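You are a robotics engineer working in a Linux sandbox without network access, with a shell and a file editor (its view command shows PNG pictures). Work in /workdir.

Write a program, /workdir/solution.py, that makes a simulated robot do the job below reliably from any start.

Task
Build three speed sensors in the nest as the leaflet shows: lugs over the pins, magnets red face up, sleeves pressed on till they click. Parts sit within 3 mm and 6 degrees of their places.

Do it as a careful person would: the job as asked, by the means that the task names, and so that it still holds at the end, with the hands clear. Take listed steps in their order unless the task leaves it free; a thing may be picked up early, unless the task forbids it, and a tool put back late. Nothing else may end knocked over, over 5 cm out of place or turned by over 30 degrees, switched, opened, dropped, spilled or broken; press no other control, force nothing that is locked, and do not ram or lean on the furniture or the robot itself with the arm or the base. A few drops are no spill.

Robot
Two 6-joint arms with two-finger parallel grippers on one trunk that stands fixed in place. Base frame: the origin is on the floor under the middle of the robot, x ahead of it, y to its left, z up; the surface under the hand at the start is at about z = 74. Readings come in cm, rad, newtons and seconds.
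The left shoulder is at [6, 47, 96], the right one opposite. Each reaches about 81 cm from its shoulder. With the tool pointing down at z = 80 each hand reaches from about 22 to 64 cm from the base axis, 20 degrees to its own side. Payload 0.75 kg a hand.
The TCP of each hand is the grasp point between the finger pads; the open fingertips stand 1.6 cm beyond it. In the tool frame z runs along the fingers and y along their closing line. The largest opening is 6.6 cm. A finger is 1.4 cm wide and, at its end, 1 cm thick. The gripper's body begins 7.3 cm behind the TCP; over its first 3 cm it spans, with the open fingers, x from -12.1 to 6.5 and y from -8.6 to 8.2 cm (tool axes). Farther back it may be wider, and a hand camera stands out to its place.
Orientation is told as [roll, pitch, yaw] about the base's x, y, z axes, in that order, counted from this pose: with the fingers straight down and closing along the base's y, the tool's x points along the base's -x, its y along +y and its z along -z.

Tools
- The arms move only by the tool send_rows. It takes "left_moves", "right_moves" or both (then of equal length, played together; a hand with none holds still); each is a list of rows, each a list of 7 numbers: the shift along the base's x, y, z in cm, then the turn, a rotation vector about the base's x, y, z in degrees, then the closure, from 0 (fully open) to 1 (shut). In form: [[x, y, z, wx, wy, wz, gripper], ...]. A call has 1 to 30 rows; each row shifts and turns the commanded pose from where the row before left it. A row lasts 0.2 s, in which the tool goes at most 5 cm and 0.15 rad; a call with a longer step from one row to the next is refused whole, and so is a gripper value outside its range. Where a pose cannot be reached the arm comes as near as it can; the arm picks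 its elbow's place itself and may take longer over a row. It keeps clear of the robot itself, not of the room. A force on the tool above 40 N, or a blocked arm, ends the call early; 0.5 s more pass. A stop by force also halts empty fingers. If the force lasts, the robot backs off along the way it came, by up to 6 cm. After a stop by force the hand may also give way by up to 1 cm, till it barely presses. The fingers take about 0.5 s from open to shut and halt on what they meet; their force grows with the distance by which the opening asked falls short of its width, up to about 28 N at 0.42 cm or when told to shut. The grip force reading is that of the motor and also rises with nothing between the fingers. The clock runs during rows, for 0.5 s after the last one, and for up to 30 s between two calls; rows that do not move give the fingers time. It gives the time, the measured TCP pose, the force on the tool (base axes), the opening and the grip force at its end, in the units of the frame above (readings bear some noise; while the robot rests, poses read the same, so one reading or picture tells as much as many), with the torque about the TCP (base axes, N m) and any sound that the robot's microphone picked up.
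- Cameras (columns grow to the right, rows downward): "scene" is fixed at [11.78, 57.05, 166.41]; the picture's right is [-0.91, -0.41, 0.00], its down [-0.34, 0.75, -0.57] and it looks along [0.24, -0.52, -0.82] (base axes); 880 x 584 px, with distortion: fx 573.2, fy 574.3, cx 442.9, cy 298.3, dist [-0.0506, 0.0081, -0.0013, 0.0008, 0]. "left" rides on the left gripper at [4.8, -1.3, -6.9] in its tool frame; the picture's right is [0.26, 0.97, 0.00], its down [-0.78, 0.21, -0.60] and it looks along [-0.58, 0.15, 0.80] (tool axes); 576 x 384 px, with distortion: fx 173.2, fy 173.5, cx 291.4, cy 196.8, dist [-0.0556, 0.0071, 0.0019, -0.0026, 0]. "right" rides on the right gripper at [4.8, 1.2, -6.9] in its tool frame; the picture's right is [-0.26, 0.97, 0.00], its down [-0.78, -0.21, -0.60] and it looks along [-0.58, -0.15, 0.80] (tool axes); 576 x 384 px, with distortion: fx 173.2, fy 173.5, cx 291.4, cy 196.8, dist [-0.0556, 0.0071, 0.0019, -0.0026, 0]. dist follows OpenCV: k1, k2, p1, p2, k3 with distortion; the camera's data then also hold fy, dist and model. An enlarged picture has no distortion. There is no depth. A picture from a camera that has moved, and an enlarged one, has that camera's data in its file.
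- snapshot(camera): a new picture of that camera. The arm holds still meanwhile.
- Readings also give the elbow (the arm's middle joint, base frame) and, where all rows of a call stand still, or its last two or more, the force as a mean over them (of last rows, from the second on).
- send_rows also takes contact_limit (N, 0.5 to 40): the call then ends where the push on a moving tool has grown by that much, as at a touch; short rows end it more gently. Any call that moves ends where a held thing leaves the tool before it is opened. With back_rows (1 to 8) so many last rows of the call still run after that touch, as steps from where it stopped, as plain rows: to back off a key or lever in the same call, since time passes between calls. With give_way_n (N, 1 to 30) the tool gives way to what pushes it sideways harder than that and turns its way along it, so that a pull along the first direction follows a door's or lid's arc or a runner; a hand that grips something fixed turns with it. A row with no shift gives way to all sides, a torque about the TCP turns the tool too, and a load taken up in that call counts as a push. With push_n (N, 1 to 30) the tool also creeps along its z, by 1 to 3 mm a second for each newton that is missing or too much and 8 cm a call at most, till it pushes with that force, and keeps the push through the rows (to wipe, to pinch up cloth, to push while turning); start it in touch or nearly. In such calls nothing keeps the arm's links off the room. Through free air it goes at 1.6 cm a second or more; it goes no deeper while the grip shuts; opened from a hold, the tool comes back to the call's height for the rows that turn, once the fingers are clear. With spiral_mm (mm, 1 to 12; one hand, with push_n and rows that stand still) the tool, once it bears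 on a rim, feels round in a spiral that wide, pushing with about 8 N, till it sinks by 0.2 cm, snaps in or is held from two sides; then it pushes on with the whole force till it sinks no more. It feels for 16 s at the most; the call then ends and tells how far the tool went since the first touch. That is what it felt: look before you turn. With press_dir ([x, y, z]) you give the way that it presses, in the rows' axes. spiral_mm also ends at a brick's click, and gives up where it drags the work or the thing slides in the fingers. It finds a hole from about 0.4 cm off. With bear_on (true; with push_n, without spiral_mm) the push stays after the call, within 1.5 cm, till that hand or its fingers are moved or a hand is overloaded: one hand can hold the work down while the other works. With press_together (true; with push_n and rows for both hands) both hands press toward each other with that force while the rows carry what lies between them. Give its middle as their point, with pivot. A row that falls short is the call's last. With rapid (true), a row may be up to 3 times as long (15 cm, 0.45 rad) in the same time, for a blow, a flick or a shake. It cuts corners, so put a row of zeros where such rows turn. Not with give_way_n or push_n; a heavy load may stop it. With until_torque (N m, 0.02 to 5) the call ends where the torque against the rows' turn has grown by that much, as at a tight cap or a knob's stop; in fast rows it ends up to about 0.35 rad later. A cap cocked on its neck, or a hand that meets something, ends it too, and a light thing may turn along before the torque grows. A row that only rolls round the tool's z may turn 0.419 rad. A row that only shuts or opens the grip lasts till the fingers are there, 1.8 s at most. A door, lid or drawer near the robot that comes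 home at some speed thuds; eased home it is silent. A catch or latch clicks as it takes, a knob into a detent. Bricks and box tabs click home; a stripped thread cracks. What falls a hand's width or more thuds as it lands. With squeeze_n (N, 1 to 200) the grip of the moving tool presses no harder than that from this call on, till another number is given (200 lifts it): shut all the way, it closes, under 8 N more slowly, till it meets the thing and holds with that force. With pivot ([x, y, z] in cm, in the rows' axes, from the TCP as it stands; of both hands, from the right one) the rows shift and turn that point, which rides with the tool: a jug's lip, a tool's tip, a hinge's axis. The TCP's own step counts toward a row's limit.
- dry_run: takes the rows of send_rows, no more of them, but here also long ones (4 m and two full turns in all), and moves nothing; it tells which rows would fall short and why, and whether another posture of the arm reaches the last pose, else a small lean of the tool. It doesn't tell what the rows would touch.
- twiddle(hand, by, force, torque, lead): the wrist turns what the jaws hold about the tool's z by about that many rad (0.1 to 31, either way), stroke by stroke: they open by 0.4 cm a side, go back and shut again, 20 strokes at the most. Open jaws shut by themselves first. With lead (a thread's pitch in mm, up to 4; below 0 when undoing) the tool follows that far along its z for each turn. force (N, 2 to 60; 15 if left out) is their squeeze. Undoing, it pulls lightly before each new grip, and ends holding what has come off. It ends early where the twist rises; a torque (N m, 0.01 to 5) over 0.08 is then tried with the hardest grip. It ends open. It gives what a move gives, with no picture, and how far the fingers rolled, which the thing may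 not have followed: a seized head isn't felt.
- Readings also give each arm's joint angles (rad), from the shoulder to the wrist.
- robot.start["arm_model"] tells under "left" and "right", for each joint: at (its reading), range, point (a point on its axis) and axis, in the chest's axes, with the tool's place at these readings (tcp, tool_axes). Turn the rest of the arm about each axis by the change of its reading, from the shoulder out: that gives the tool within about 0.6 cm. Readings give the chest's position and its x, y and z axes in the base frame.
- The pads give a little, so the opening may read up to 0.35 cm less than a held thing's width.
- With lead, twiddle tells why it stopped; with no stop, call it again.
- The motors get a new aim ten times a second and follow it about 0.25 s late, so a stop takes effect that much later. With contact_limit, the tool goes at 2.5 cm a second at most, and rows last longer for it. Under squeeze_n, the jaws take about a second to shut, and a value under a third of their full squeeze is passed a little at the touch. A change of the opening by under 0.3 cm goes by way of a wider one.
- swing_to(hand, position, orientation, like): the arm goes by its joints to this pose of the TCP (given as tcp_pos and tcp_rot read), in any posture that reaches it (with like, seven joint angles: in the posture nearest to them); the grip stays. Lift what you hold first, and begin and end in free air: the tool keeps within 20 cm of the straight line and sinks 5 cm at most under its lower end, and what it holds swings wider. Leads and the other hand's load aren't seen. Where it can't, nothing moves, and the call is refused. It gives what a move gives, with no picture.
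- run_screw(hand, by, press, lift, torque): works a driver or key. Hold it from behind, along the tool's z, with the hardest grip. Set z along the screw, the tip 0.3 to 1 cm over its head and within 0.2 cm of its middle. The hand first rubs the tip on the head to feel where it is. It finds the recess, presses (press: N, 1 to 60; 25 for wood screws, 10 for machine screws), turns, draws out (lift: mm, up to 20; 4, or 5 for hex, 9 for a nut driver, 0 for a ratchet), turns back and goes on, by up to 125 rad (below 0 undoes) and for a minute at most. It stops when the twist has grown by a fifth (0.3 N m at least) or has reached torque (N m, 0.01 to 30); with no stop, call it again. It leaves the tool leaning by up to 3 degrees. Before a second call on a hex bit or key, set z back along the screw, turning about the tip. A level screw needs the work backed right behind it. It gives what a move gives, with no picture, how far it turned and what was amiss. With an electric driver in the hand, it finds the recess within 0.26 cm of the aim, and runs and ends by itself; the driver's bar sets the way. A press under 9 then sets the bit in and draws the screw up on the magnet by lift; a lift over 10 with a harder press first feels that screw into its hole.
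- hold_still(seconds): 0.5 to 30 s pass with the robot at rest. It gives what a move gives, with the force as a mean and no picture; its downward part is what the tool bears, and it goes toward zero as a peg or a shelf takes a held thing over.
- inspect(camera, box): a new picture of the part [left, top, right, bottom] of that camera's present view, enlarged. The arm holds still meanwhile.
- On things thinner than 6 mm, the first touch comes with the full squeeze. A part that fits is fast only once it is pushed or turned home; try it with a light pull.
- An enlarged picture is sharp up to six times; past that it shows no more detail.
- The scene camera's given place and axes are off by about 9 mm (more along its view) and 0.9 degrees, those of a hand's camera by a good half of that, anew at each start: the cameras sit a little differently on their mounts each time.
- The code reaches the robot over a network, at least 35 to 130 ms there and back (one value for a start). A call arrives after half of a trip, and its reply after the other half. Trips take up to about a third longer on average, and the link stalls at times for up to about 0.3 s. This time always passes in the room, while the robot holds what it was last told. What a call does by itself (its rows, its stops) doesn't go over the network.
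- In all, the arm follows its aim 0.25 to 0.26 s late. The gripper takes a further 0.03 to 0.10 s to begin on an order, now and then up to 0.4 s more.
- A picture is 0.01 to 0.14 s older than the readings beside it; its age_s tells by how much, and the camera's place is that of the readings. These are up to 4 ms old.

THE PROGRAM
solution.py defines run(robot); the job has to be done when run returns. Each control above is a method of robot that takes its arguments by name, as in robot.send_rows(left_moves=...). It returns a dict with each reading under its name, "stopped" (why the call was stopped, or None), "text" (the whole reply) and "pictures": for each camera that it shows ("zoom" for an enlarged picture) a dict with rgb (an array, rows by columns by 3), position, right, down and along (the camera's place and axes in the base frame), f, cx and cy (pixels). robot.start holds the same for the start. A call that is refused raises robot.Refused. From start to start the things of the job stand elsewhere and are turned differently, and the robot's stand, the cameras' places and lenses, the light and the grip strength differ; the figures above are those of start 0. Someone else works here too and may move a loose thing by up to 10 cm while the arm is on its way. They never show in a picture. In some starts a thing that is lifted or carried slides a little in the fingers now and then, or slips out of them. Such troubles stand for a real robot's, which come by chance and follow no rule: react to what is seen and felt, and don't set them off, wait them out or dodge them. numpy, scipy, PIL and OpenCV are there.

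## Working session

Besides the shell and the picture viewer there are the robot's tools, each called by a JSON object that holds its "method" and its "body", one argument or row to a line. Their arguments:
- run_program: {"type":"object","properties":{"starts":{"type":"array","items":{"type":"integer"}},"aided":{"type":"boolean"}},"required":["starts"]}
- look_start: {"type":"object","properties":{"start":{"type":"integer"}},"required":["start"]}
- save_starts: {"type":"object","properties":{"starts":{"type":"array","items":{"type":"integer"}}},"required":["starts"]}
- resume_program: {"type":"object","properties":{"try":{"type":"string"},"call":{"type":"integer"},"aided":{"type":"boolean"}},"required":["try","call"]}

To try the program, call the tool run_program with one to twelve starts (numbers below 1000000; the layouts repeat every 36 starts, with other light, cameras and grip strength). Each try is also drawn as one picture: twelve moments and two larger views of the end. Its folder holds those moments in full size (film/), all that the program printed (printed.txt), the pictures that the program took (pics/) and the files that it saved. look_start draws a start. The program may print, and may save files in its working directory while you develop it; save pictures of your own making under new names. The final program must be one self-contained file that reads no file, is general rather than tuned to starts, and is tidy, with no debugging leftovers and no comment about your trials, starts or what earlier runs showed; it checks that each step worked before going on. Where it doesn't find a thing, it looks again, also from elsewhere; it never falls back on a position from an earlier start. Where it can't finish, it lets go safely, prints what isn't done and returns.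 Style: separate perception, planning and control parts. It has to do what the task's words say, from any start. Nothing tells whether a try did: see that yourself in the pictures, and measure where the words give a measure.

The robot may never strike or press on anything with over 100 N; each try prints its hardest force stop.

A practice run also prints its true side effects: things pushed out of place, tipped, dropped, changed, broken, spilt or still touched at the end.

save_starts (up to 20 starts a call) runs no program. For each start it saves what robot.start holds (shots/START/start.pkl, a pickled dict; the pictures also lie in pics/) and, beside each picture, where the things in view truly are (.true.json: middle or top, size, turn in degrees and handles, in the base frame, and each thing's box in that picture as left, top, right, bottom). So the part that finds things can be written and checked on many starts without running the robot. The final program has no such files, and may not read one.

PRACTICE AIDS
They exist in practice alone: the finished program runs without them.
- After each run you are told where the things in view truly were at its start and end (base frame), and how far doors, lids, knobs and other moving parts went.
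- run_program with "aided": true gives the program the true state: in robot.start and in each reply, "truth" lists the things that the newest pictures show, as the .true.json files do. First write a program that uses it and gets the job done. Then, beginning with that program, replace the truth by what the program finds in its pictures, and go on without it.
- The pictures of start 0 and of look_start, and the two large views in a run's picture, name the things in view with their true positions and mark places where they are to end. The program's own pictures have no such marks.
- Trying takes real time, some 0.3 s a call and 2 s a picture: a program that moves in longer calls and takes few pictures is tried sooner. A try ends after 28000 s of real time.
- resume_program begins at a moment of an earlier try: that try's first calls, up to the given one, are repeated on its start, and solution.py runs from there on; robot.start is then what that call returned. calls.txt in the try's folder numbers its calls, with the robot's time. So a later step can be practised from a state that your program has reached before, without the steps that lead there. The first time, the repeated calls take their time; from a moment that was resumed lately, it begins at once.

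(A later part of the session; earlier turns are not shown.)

```bash
cd /workdir && cat > lg <<'E'
#!/bin/bash
# lg run from to : compact log by call numbers
awk -v a=$2 -v b=$3 '{n=substr($1,2)+0; if(n>=a&&n<=b)print}' runs/$1/log.txt | grep -v "${4:-recheck\|STATE}" | sed 's/  */ /g;s/\[ /[/g;s/ \]/]/g;s/^\[\([0-9]*\) [0-9]*s\]/\1/' | cut -c1-${5:-200}
E
chmod +x lg; grep -n ">>\|!!" runs/018_start{0,2,5,6,15}/log.txt | sed 's/runs.018_//;s/.log.txt:[0-9]*:/ /' | cut -c1-120
```

```text
start0 [437 759s] >> Setback: it has slipped out of the fingers
start0 [438 760s]    !! stopped in row 1 (right hand): the held thing left the tool; the commanded pose is now the measu
start0 [438 760s] >> Setback: the right arm was stopped: stopped in row 1 (right hand): the held thing left the tool; th
start0 [909 1944s] >> Not finished: a ring is nowhere to be seen
start0 [911 1957s] >> Sensor 1 lacks magnet, coil, sleeve.
start0 [911 1957s] >> Sensor 2 lacks ring, magnet, coil, sleeve.
start0 [911 1957s] >> Sensor 3 lacks magnet, coil, sleeve.
start2 [375 793s]    !! stopped in row 7 (left hand): the held thing left the tool; the commanded pose is now the measur
start2 [375 793s] >> Setback: it has slipped out of the fingers
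start2 [850 2514s] >> Not finished: a head is nowhere to be seen
start2 [851 2521s] >> Sensor 1 lacks ring, magnet, coil, sleeve.
start2 [851 2521s] >> Sensor 2 lacks head, ring, magnet, coil, sleeve.
start2 [851 2521s] >> Sensor 3 lacks ring, magnet, coil, sleeve.
start5 [428 797s] >> Setback: the fingers did not close on the ring
start5 [463 860s] >> Setback: the fingers did not close on the ring
start5 [796 1327s] >> Setback: the coil does not go in
start5 [885 1437s] >> Setback: the coil does not go in
start5 [924 1492s] >> Setback: the coil does not go in
start5 [1018 1628s] >> Sensor 1: the coil is not in its place.
start5 [1109 1768s]    !! None ['heard: snap']
start5 [1158 1834s]    !! None ['heard: snap']
start5 [1204 1897s]    !! None ['heard: snap']
start5 [1224 1926s] >> Sensor 1 is built.
start5 [1224 1926s] >> Sensor 2 is built.
start5 [1224 1926s] >> Sensor 3 is built.
start6 [436 726s] >> Sensor 3: the ring is not in its place.
start6 [853 1760s] >> Not finished: a ring is nowhere to be seen
start6 [854 1766s] >> Sensor 1 lacks magnet, coil, sleeve.
start6 [854 1766s] >> Sensor 2 lacks magnet, coil, sleeve.
start6 [854 1766s] >> Sensor 3 lacks ring, magnet, coil, sleeve.
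start15 [499 918s] >> Setback: the fingers did not close on the ring
start15 [535 969s] >> Setback: the fingers did not close on the ring
start15 [690 1209s] >> Sensor 2: the magnet is not in its place.
start15 [740 1287s] >> Setback: no grip on a magnet leads to its place
start15 [826 1422s] >> Setback: no grip on a magnet leads to its place
start15 [850 1478s] >> Setback: no grip on a magnet leads to its place
start15 [858 1495s] >> Setback: no grip on a magnet leads to its place
start15 [858 1495s] >> Not finished: dev limit
start15 [859 1502s] >> Sensor 1 lacks coil, sleeve.
start15 [859 1502s] >> Sensor 2 lacks magnet, coil, sleeve.
start15 [859 1502s] >> Sensor 3 lacks coil, sleeve.
```

```bash
cd /workdir && echo S0; ./lg 018_start0 395 445; echo S2; ./lg 018_start2 335 380; echo S6; ./lg 018_start6 395 440
```

```text
S0
397 #47 fit_station head e0.83 c0.41 n199 moved [-0.01 0. -0.08] [0.11 0.04 0.67]
397 #48 top ring e0.80 c0.89 n158 moved [0. 0.01 0.] [-0.24 -0.01 -0.]
397 gauge 0 0.0
397 MOVE ring [58.03 -6.51 74.39] tilt 0.0 yaw 0 to 1 stops 2
397 grasp right cost 2.1 d 2.71 lean -30 az -150 q [0.69 1.01 1.04 -0.15 0.58 -2.87]
400 #49 confirm ring e0.89 c1.00 n184 moved [-0.01 -0. -0.03] [0.31 -0.07 -0.]
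400 grasp right cost 2.1 d 2.71 lean -30 az -150 q [0.69 1.01 1.04 -0.15 0.58 -2.87]
404 #51 confirm ring e0.90 c1.00 n373 moved [0.01 -0.02 0.01] [0.21 0.16 0.01]
411 lined: left 0.08 rt [0.6 -0.1] turn [-0.1 0.2 -0.1] Fz 5.7 [0.6 -0.9] [1.5 0.3] [0.6 1.] [-0.1 0.2] [0.1 0.3] [1.6 0.7]
412 closed 2.54 17.4
414 #52 held ring e0.91 c1.00 n156 moved [0.12 0.07 0.05] [-0.16 0.28 0.]
414 stop ('[41.81 1.96 77.4] tilt 0.0 yaw -30', True)
416 #53 fit_station head e0.73 c0.80 n211 moved [0.04 -0.03 0.] [0.11 -0. -0.06]
417 #54 held ring e0.90 c1.00 n156 moved [-0.01 0. 0.] [0.04 0.07 0.]
424 lined: left 0.03 rt [0.5 0.3] turn [0.4 -0.1 -0.1] Fz 3.8 [-0.4 0.3] [-1.1 0.2] [-1.2 0.2] [0.5 -0.] [0.6 0.1]
427 bear 7 [41.69 1.85 78.62] [5.3, 4.5, 8.0]
431 bear 7 [41.53 1.83 78.22] [6.0, 3.3, 9.1]
435 bear 7 [41.38 1.89 77.85] [4.5, 2.4, 9.0]
437 >> Setback: it has slipped out of the fingers
438 !! stopped in row 1 (right hand): the held thing left the tool; the commanded pose is now the measured one []
438 >> Setback: the right arm was stopped: stopped in row 1 (right hand): the held thing left the tool; the commanded pose is now the measured one
S2
338 #53 confirm head e0.87 c0.99 n415 moved [-0.02 -0.02 0.02] [-0.17 0.11 0.01]
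344 lined: left 0.03 rt [-0.9 -0.2] turn [-0. 0.1 -0.4] Fz 5.6 [-0.8 -0.2] [0.9 -0.4] [-0.2 0.5] [-0.3 -0.1] [-0.5 -0.3]
345 closed 1.74 18.8
347 #54 held head e0.80 c1.00 n186 moved [-0.06 0.04 0.06] [-0.86 -0.55 -0.46]
347 stop ('[46.39 -3.1 76.5] tilt 0.0 yaw -0', True)
349 #55 find_station nest e0.55 c1.00 n113 moved [-0.01 0.19 0.02] [-0.02 0.06 -0.02]
350 #56 held head e0.82 c0.97 n187 moved [-0.01 0.02 -0.28] [-0.6 -1.93 -0.16]
356 lined: left -0.27 rt [0.1 1.1] turn [-0.1 -0.1 0.1] Fz 3.7 [-1.6 -0.8] [-0.2 0.4] [-1. 0.3] [-0.7 0.3]
361 lined: left 0.24 rt [1.2 -0.5] turn [-0.2 -0.5 0.1] Fz 2.9 [-0.8 -1.6] [-0.9 0.5] [-1.7 -0.] [0.6 0.8]
366 lined: left 0.01 rt [-0.8 0.3] turn [0.1 -0.1 0.1] Fz 1.8 [-0.2 1.5] [-2.6 0.3] [1.4 -0.4] [1.3 -0.2]
369 bear 7 [46.2 -2.71 79.02] [-7.1, 9.6, 6.0]
373 bear 7 [46.26 -2.76 78.69] [11.6, -14.0, 8.5]
373 lowered: left 0.66 rt [-4. -0.5] turn [0.3 0.8 0.5] Fz 8.5 [-0.8 0.3] z76.49 z75.72 z75.56
375 !! stopped in row 7 (left hand): the held thing left the tool; the commanded pose is now the measured one []
375 >> Setback: it has slipped out of the fingers
S6
395 lined: left 0.47 rt [1.9 -0.] turn [0.9 -0.6 -0.1] Fz 4.3 [-1.1 0.2] [-2.8 -0.8] [-1.7 -0.4]
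400 lined: left 0.05 rt [1.2 -0.2] turn [0. 0.1 -0.3] Fz 4.6 [-1.6 -1.5] [-0.7 0.3] [-1.4 0.1] [0.4 0.1]
405 lined: left 0.07 rt [-1.4 0.1] turn [-0.4 0.3 -0.1] Fz 5.0 [-1.2 -0.8] [1.2 -0.] [0.1 0.2] [-0.4 0.4]
410 lined: left 0.06 rt [1.3 0.5] turn [0.4 -0.1 -0.] Fz 4.3 [0.4 -0.3] [-0.4 0.2] [-1.6 0.9] [-1.3 0.5]
412 bear 7 [46.07 9.45 79.06] [4.0, 7.5, 8.2]
416 bear 7 [46.13 9.72 78.77] [3.6, 3.3, 9.4]
420 bear 7 [46.23 10. 78.6] [-0.2, -4.7, 9.8]
424 bear 7 [46.38 10.05 78.55] [-0.2, -3.2, 11.1]
424 lowered: left 1.08 rt [6.5 1.6] turn [2.6 4.6 -2.9] Fz 11.1 [1.3 0.5] z78.79 z78.63 z78.69 z78.35 z78.56 z78.28
425 bear 8 [45.9 9.61 77.58] [5.3, 11.1, 12.3]
431 #55 fit_station head e0.81 c0.82 n186 moved [-0.08 0.04 -0.03] [0.06 -0.04 0.22]
431 #56 top ring e0.35 c0.79 n170 moved [-0.02 0.02 1.02] [0.73 -1.46 -0.]
434 #57 fit_station head e0.88 c0.65 n191 moved [-0.04 0.06 -0.02] [-0.1 -0.07 0.26]
434 #58 top ring e0.50 c0.73 n167 moved [-0.01 -0.01 0.54] [0.49 -0.8 0.]
436 #59 fit_station head e0.80 c0.83 n206 moved [-0.03 0.04 -0.] [-0.12 -0.04 0.2]
436 #60 top ring e0.39 c0.92 n150 moved [0.01 0. -0.01] [-0.12 0.29 -0.]
436 gauge 2 None
436 >> Sensor 3: the ring is not in its place.
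438 #61 fit_station head e0.78 c0.77 n225 moved [-0.04 0.04 0.02] [-0.12 -0.04 0.23]
438 gauge 2 0.02
```

```bash
cd /workdir && echo S5; ./lg 018_start5 405 465 'recheck\|STATE\|confirm\|identify' 170; ./lg 018_start5 705 800 'recheck\|STATE\|confirm' 170;  echo S15; ./lg 018_start15 645 695 'recheck\|STATE\|confirm' 190
```

```text
S5
407 grasp right cost 2.6 d 2.71 lean -30 az -165 q [0.52 1.1 0.87 -0.2 0.68 -2.76]
417 lined: left 0.54 rt [0.7 0.2] turn [-0.1 -0.1 0.2] Fz 5.0 [1. 1.] [2.1 -0.] [0.1 0.3] [0.3 -1.6] [0. 0.4]
420 lined: left 1.15 rt [0.8 -0.1] turn [-0.1 0. 0.2] Fz 4.0 [-2. -0.] [2.7 -0.5]
423 lined: left 1.31 rt [0.9 0.5] turn [0. 0.1 0.5] Fz 3.8 [0.6 0.8] [2.2 0.1]
426 lined: left 1.32 rt [1.5 0.] turn [-0.2 -0.3 0.3] Fz 3.2 [-0.3 -0.3] [1.7 -0.5]
427 closed 0.0 17.7
428 >> Setback: the fingers did not close on the ring
439 MOVE ring [66.25 -15.72 74.64] tilt 0.0 yaw 0 to 1 stops 2
439 grasp right cost 2.7 d 2.71 lean -30 az -165 q [0.52 1.1 0.85 -0.2 0.69 -2.76]
442 grasp right cost 2.6 d 2.71 lean -30 az -165 q [0.52 1.1 0.87 -0.2 0.68 -2.76]
449 lined: left 1.11 rt [2.4 -0.8] turn [0.2 -0.4 0.] Fz 4.6 [-1.2 2.2] [1. 0.5]
453 lined: left 1.01 rt [1.5 -0.1] turn [-0.2 -0.1 0.1] Fz 4.2 [0.2 -0.6] [1.9 -0.3] [1.3 -0.]
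459 lined: left 0.47 rt [0.9 0.2] turn [0.2 0.2 -0.1] Fz 4.5 [0.2 -0.7] [1.3 -0.7] [1.3 0.1] [1.3 0.2] [0.9 0.3]
461 lined: left 1.71 rt [3.3 0.9] turn [0.3 -0.6 0.1] Fz 4.8 [0.5 0.8]
462 closed 0.0 17.6
463 >> Setback: the fingers did not close on the ring
706 lined: left -0.01 rt [0.2 -0.3] turn [-0.1 -0. -0.3] Fz 3.4 [-0.4 -0.1] [-0.1 -0.1] [0.5 -0.2] [0. -0.2] [0.3 -0.3]
715 bear 7 [42.06 9.48 80.13] [6.4, -7.1, 14.6]
715 lowered: left 0.22 rt [0.4 -0.5] turn [-0.1 -0.2 -0.2] Fz 14.6 [0.2 -0.3] z81.27 z80.89 z80.48 z80.07 z79.76 z79.54 z79.53
721 #96 fit_station head e0.84 c0.65 n142 moved [0.01 -0. -0.01] [0.07 -0.09 -0.11]
721 #97 top coil e0.67 c0.85 n159 moved [-0. -0.01 -0.02] [0.05 -0.03 -0.]
721 gauge 2 -0.02
721 MOVE coil [58.75 -24.53 75.01] tilt 0.0 yaw -0 to 0 stops 2
721 grasp right cost 0.1 d 1.64 lean 7 az 30 q [0.4 0.94 1.07 0.02 1. -0.14]
724 grasp right cost 0.1 d 1.64 lean 8 az 30 q [0.4 0.94 1.07 0.02 1. -0.14]
734 lined: left 0.03 rt [0.9 -0.] turn [-0.1 -0.4 0.2] Fz 4.0 [-1. 0.2] [-0. 0.] [-0.1 0.] [-0.5 -0.1] [-1.5 0.]
735 closed 1.55 21.9
737 #100 held coil e0.59 c0.70 n119 moved [0.19 0.12 -0.04] [1.95 -6.99 -0.12]
737 stop ('[42.08 -5.44 79.61] tilt 0.0 yaw 15', True)
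739 #101 fit_station head e0.84 c0.73 n174 moved [0.07 0.11 0.06] [0.02 -0.01 0.03]
740 #102 held coil e0.63 c0.82 n110 moved [0.02 0.01 -0.03] [-0.57 1.23 0.01]
747 lined: left -0.01 rt [-0.4 0.3] turn [0. -0.1 0.4] Fz 2.9 [-1. 0.3] [-0.4 1.] [-0.8 -1.6] [-0.4 -0.9] [0.2 -0.]
750 bear 7 [42.09 -5.36 82.] [10.7, 13.3, 15.6]
750 lowered: left 2.12 rt [0.4 -0.3] turn [0.2 -0.4 0.3] Fz 15.6 [-0.4 0.3] z81.56
752 stop ('[42.08 -5.44 79.61] tilt 0.0 yaw 15', True)
754 #103 fit_station head e0.79 c0.75 n174 moved [0.07 0.07 0.05] [0.04 0.01 0.26]
755 #104 held coil e0.63 c0.83 n110 moved [-0. -0. 0.01] [0.08 -0.2 0.]
761 lined: left -0.01 rt [0.6 -0.3] turn [-0.1 0.3 0.4] Fz 4.0 [-0.7 -0.5] [-0.5 -0.1] [-0.7 -0.3] [-0.1 -0.2]
764 bear 7 [42.16 -5.37 82.01] [5.2, 6.0, 14.6]
764 lowered: left 2.14 rt [1.1 -0.5] turn [0.3 -0.1 0.4] Fz 14.6 [0.6 -0.3] z81.50
766 stop ('[42.08 -5.44 79.61] tilt 0.0 yaw 15', True)
768 #105 fit_station head e0.83 c0.75 n173 moved [0.09 0.09 0.03] [-0. 0.06 0.27]
769 #106 held coil e0.61 c0.81 n112 moved [-0.07 -0.05 0.09] [-1.43 1. 0.]
776 lined: left -0.03 rt [-0.7 0.5] turn [0.1 -0.1 -0.] Fz 4.8 [-0.2 -0.7] [-0.5 0.4] [0. 0.4] [0.4 1.] [0.3 0.4]
779 bear 7 [42.19 -5.32 82.] [6.0, 7.9, 15.8]
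779 lowered: left 2.24 rt [0.4 -0.3] turn [0.3 -0.4 0.1] Fz 15.8 [-0.7 0.5] z81.58
781 stop ('[42.08 -5.44 79.61] tilt 0.0 yaw 15', True)
783 #107 fit_station head e0.80 c0.73 n173 moved [0.06 0.1 0.01] [0.05 -0.04 0.37]
784 #108 held coil e0.68 c0.84 n113 moved [-0.01 -0. 0.01] [-0.02 0.29 -0.]
791 lined: left -0.01 rt [-0.9 -0.1] turn [-0.2 0.1 -0.1] Fz 4.1 [-0.9 -0.3] [-0.5 -0.3] [0.8 -0.4] [0.6 -0.] [-0.4 0.]
794 bear 7 [42.17 -5.34 82.01] [4.6, 5.9, 15.8]
794 lowered: left 2.29 rt [0.2 -0.5] turn [0.2 -0.3 -0.1] Fz 15.8 [-0.9 -0.1] [0.5 -0.1]
796 >> Setback: the coil does not go in
796 stop ('[30. 0. 74.] tilt 0.0 yaw 30', False)
798 #109 held coil e0.66 c0.90 n109 moved [0.07 0.07 -0.1] [1.7 -0.95 -0.]
S15
646 grasp left cost 5.0 d 1.7 lean 45 az -165 q [-0.26 0.88 1.43 -0.36 1.54 2.77]
656 lined: left -0.02 rt [0.1 -0.1] turn [0. -0.2 0.4] Fz 6.3 [-0.3 -0.8] [0.2 -0.3] [0.4 -0.5] [-0.2 -0.3] [-0.1 0.]
657 closed 1.54 19.1
659 #88 held magnet e0.79 c0.65 n63 moved [-0.05 -0.07 -0.01] [-1.47 3.4 0.06]
659 stop ('[51.48 -8.66 78.81] tilt 0.0 yaw 119', True)
662 #89 fit_station head e0.82 c0.66 n180 moved [0.06 0.03 -0.02] [-0.08 -0.04 -0.22]
663 #90 held magnet e0.70 c0.54 n66 moved [0.23 0.12 -0.2] [10.19 8.12 -0.21]
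663 stop ('[51.48 -8.66 78.81] tilt 0.0 yaw 134', True)
665 #91 fit_station head e0.82 c0.62 n169 moved [0. 0.05 -0.06] [-0. -0. -0.12]
666 #92 held magnet e0.58 c0.78 n57 moved [-0.03 -0.39 0.] [-3.17 0.81 0.03]
671 lined: left -0.18 rt [-0.7 0.4] turn [-0.2 0.2 0.3] Fz 5.4 [-2. 0.5] [-0.4 0.2] [-0.8 0.3]
673 bear 7 [51.27 -8.41 81.51] [6.2, -8.0, 8.5]
676 bear 7 [51.24 -8.25 81.1] [7.5, -10.2, 7.8]
679 bear 7 [51.23 -8.27 80.9] [6.6, -7.2, 9.1]
679 lowered: left 1.86 rt [-2.8 -0.9] turn [-3.7 4. 3.8] Fz 9.1 [-0.7 0.4] z80.80 z80.47
680 bear 8 [50.29 -6.94 77.46] [-7.4, 14.9, 4.9]
686 #93 fit_station head e0.85 c0.65 n160 moved [-0. -0.05 -0.02] [0.01 -0.02 -0.02]
686 #94 top magnet e0.40 c0.20 n80 moved [0. -0. -0.04] [0.19 -0.58 -0.]
688 #95 fit_station head e0.87 c0.56 n187 moved [0.03 -0.01 0.01] [0.13 -0.02 -0.01]
688 #96 top magnet e0.48 c0.29 n82 moved [-0. 0. -0.03] [-0.63 0.4 0.]
690 #97 fit_station head e0.82 c0.64 n176 moved [0. 0.01 0.01] [-0.11 -0.04 -0.05]
690 #98 top magnet e0.40 c0.21 n80 moved [-0. -0. -0.05] [0.35 0.46 0.]
690 gauge 1 None
690 >> Sensor 2: the magnet is not in its place.
692 #99 fit_station head e0.84 c0.71 n192 moved [-0. -0.01 0.02] [-0.1 -0.03 -0.01]
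692 #100 top ring e0.74 c0.99 n156 moved [0.04 0.04 0.01] [0.38 0.15 -0.]
692 gauge 1 0.01
```

```bash
cd /workdir && ls && wc -l src/* dev/hooks.py && cat mk.py lg
```

```text
dev
lg
mk.py
mont.py
pics
runs
shots
solution.py
src
start0
   109 src/a_geom.py
    89 src/b_kin.py
   114 src/c_solid.py
   172 src/d_models.py
   240 src/e_vision.py
   265 src/f_perception.py
   280 src/g_planning.py
   215 src/h_control.py
   515 src/i_job.py
   103 dev/hooks.py
  2102 total
#!/usr/bin/env python3
"""mk.py final | dev [try call] [extra.py]"""
import glob,sys
s=''.join(open(f).read() for f in sorted(glob.glob('/workdir/src/*.py')))
a=sys.argv[1:]
if a[0]!='final':
    extra=[x for x in a[1:] if x.endswith('.py')];a=[x for x in a if x not in extra]
    s+=f'\nRESUME={(a[1],int(a[2])) if len(a)>2 else None}\n'+open('/workdir/dev/hooks.py').read()+''.join(open(x).read() for x in extra)
compile(s,'solution.py','exec');open('/workdir/solution.py','w').write(s)
#!/bin/bash
# lg run from to : compact log by call numbers
awk -v a=$2 -v b=$3 '{n=substr($1,2)+0; if(n>=a&&n<=b)print}' runs/$1/log.txt | grep -v "${4:-recheck\|STATE}" | sed 's/  */ /g;s/\[ /[/g;s/ \]/]/g;s/^\[\([0-9]*\) [0-9]*s\]/\1/' | cut -c1-${5:-200}
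```

```bash
cd /workdir && cat src/h_control.py
```

```text
# ======================================================================================
# CONTROL: one arm with its gripper and its camera
# ======================================================================================

class Setback(Exception):
    """A step went wrong in a way that calls for a new look and a new try."""


class Lost(Setback):
    """The part has left the fingers."""


class Arm:
    """An arm, steered by its joints. Each joint sags below its aim and follows it only beyond a
    dead band, so the aim is kept that far in the lead. The robot takes only changes of the aim;
    where the aim itself lies is learnt from where the arm comes to rest."""
    FRICTION = np.array([[3, 6, 4.5, 3, 4, 4], [0, 8.8, 4.5, 1, 1, 0]]) / 1000     # unloaded, and per load
    SAG = np.array([0, 15, 6, 8.5, 6, 5]) / 1000
    STIFFNESS = np.array([43, 265, 227, 10, 37, 10.4]) * 100      # N cm per rad
    SQUEEZE, STEP = 20, 0.45

    def __init__(self, robot, side):
        self.robot, self.side, self.shoulder = robot, side, SHOULDERS[side]
        self.calibration = Calibration(self.shoulder)
        self.opening, self.grip, self.clicked = FULL_OPENING, None, False
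        self.note(robot.start)
        self.aim, self.lead = self.slack_aim(self.q), np.zeros(6)
        self.lens = {key: value for key, value in robot.start["pictures"][side].items() if key != "rgb"}
        self.frame = np.array(robot.start["pictures"][side]["rgb"].shape[1::-1])
        self.mount = self.stated_mount = inv(forward(self.shoulder, self.q)) @ self.stated_pose(self.lens)
        self.gains = np.ones(3, np.float32)

    def note(self, reply):
        axes = Rotation.from_euler("xyz", reply[self.side + "_tcp_rot"]).as_matrix() @ DOWN
        self.q = inverse(self.shoulder, pose(axes, reply[self.side + "_tcp_pos"]))
        self.width, self.reply = reply[self.side + "_width"], reply

    @property
    def tool(self):
        return self.calibration.tool(self.q)

    # ---- camera

    @staticmethod
    def stated_pose(picture):
        u, _, v = np.linalg.svd(np.array([picture[axis] for axis in ("right", "down", "along")]).T)
        return pose(u @ v, picture["position"])

    def enlarge(self, point, half):
        """An enlarged picture that shows `half` cm above and below a point in the tool's frame."""
        local = apply(inv(self.mount), point)
        slopes = local[:2] / max(local[2], 1)
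        centre = slopes * (1 + self.lens["dist"][0] * min(slopes @ slopes, 3)) * self.lens["f"]
        size = np.clip(half / norm(local) * self.lens["f"] / self.frame[1], 1 / 12, 0.49) * self.frame
        centre = np.clip(centre + [self.lens["cx"], self.lens["cy"]], size, self.frame - size)
        box = [float(edge) for edge in (*(centre - size), *(centre + size))]
        picture = self.robot.inspect(camera=self.side, box=box)["pictures"]["zoom"]
        self.q = inverse(self.shoulder, self.stated_pose(picture) @ inv(self.stated_mount))
        return dict(picture, rgb=picture["rgb"] * self.gains)

    def view(self, point, half):
        picture = self.enlarge(apply(inv(self.tool), point), half)
        view = View(picture, self.tool @ self.mount, finger_hulls(self.width, self.mount), point)
        view.q = self.q
        return view

    # ---- motion

    def play(self, aims):
        """Sends joint aims as rows. Raises a Setback if they are cut short."""
        for first in range(0, len(aims), 30):
            batch = np.vstack([self.aim, aims[first:first + 30]])
            poses = forward(self.shoulder, batch)
            rows = [[*step[:3], *step[3:] / DEG, 1 - self.opening / FULL_OPENING]
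                    for step in difference(poses[1:], poses[:-1])]
            self.note(self.robot.send_rows(**{self.side + "_moves": np.array(rows).tolist()}, squeeze_n=self.SQUEEZE))
            stopped = self.reply["stopped"] or ("out of reach" in self.reply["text"] and "out of reach")
            self.aim = self.slack_aim(self.q) if stopped else batch[-1]
            self.clicked |= "click" in self.reply["text"]
            if self.grip is not None and self.width < 0.2 * self.grip:
                self.grip = None
                raise Lost("it has slipped out of the fingers")
            if stopped:
                raise Setback(f"the {self.side} arm was stopped: {stopped}")

    def slack_aim(self, q):
        """The aim at which the motors just hold the arm at q."""
        return q - self.SAG * joint_loads(self.shoulder, q)

    def in_band(self, lead, q):
        band = self.FRICTION[0] + self.FRICTION[1] * np.abs(joint_loads(self.shoulder, q))
        return np.clip(lead, -band, band)

    def follow(self, path, pace):
        """Moves through free air along a dense path of joint readings, at most `pace` cm a row."""
        poses = forward(self.shoulder, path)
        steps = difference(poses[1:], poses[:-1])
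        lengths = np.maximum(np.linalg.norm(steps[:, :3], axis=1), 36 * np.linalg.norm(steps[:, 3:], axis=1))
        along = np.r_[0, np.cumsum(lengths + 1e-9)]
        speeds = np.ones(int(along[-1] / pace) + 3)
        speeds[[0, -1]], speeds[-2] = 0.35, 0.7
        start, aims, self.lead = self.q, [], self.aim - self.slack_aim(self.q)
        for mark in np.cumsum(speeds) / speeds.sum() * along[-1]:
            q = np.array([np.interp(mark, along, column) for column in path.T])
            self.lead = self.in_band(self.lead + 8 * (q - start), q)
            aims, start = aims + [self.slack_aim(q) + self.lead], q
        self.play(self.eased(aims + aims[-1:]))
        self.aim = self.aim + 0.5 * np.clip(self.q - path[-1], -0.04, 0.04)

    def eased(self, aims):
        """Aims, with more of them put in wherever a row would be too long."""
        rows = [self.aim]
        for aim in aims:
            step = difference(*forward(self.shoulder, np.array([aim, rows[-1]])))
            rows += list(np.linspace(rows[-1], aim, int(max(norm(step[:3]) / 4.2, norm(step[3:]) / 0.125)) + 2)[1:])
        return np.array(rows[1:])

    def travel(self, path):
        """Follows a planned route of true joint angles."""
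        readings = path - self.calibration.errors(path - self.calibration.offsets)
        goal = self.calibration.joints(forward(self.shoulder, path[-1]))
        share = np.linspace(0, 1, len(path))[:, None]
        readings += (1 - share) * (self.q - readings[0]) + share * (goal - readings[-1])
        self.follow(readings, 3.0 if self.grip is None else 2.2)

    def glide(self, *goals):
        """Moves the tool in straight lines from pose to pose."""
        poses = np.array([nudged(start, share * difference(goal, start))
                          for start, goal in zip((self.tool, *goals), goals) for share in np.linspace(0, 1, 12)[1:]])
        self.follow(np.vstack([self.q, self.calibration.joints(poses)]), 1.2)

    def offset(self, goal, point):
        """The place of a point that rides with the tool, counted from where it is in a tool pose."""
        return apply(self.tool, point) - apply(goal, point)

    def sink(self, drop, miss, point):
        """One step down that also takes out some of a sideways miss. The wrist, which sinking keeps
        in motion, takes the outward part; for the rest the waist gets a kick and is then left slack."""
        tool, waist, place = self.tool, self.q[0], apply(self.tool, point)
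        outward, side = direction(waist), direction(waist + np.pi / 2)
        wrist, gain = apply(tool, -HAND * UP), 0.45 + 0.4 * ramp(abs(miss @ outward), 0.08, 0.2)
        goal = turned(tool, gain * (miss @ outward) / (wrist - place)[2] * side, wrist)
        way = self.calibration.joints(shifted(goal, ((place - apply(goal, point))[2] - drop) * UP)) \
            - self.calibration.joints(tool)
        lead, self.lead = self.lead, self.in_band(self.lead + 8 * way, self.q)
        aims = self.aim + self.lead - lead + np.outer([0.7, 1], way)
        need = -(miss @ side) / ((place - self.shoulder) @ outward) * (abs(miss @ side) > 0.03)
        aims[:, 0] = waist + np.array([np.sign(need) * self.FRICTION[0, 0] + 1.6 * need, need])
        self.play(self.eased(aims))
        self.aim[0] += 0.4 * (self.q[0] - waist - need)

    def lower(self, goal, clear=0.0, force=0.0, point=FINGERTIP):
        """Sinks to a tool pose, or till something bears `force`; tells how far short of it the hand is.
        It steers `point` while that is more than `clear` above its goal, and from there on is left to be guided."""
        behind = 0.0
        for _ in range(30):
            offset = self.offset(goal, point)
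            if offset[2] < 0.1:
                break
            drop = offset[2] / np.ceil(offset[2] / self.STEP)
            self.sink(drop, np.clip(offset, -0.3, 0.3) * (offset[2] > clear), point)
            height = self.offset(goal, point)[2]
            behind = max(behind + drop - (offset[2] - height), 0)
            if behind > 0.35:
                if force:
                    self.bear(force)
                if height - self.offset(goal, point)[2] < 0.2:
                    break
                self.bear(0)
                behind = 0.0
        return self.offset(goal, point)[2]

    def line_up(self, goal, tolerance, point=FINGERTIP):
        """Comes down to a tool pose from straight above, anew if it ends beside it; tells whether it is there."""
        for _ in range(4):
            heights = [4 * self.STEP] if self.offset(goal, point)[2] > 5 * self.STEP else [7 * self.STEP, 4 * self.STEP]
            self.glide(*(shifted(goal, height * UP) for height in heights))
            if self.lower(goal, point=point) < 0.25 and norm(self.offset(goal, point)[:2]) < tolerance:
                return True
        return False

    def bear(self, force, twist=0.0):
        """Lets the fingertips push straight down with a force (N), and work to and fro about the vertical."""
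        heights = apply(self.calibration.tool(self.q + 1e-4 * np.eye(7, 6, -1)), FINGERTIP[None])[:, 0, 2]
        push = -force * (heights[1:] - heights[0]) / 1e-4 / self.STIFFNESS
        self.lead = self.in_band(4 * push, self.q)
        aim = self.slack_aim(self.q) + push + self.lead
        aims = list(np.linspace(self.aim, aim, int(np.abs(aim - self.aim).max() / 0.015) + 2)[1:])
        if twist:
            tool = self.tool
            turns = np.array([turned(tool, a * twist * UP, apply(tool, FINGERTIP)) for a in (1, 0, -1, 0) * 2])
            aims += list(aim + self.calibration.joints(turns) - self.calibration.joints(tool))
        self.play(self.eased(aims))

    def push_till_click(self, limit):
        """Pushes down harder and harder, till there is a click or the force (N) is at its limit."""
        self.clicked = False
        for force in np.linspace(0, limit, int(limit / 4) + 1)[1:]:
            self.bear(force)
            if self.clicked:
                return

    # ---- gripper

    def open(self, opening):
        self.grip = None
        if abs(opening - self.opening) > 0.05:
            self.opening = min(opening, FULL_OPENING)
            self.play(np.array([self.aim] * 2))

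    def close(self):
        self.opening = 0.0
        self.play(np.array([self.slack_aim(self.q)] * 3))
```

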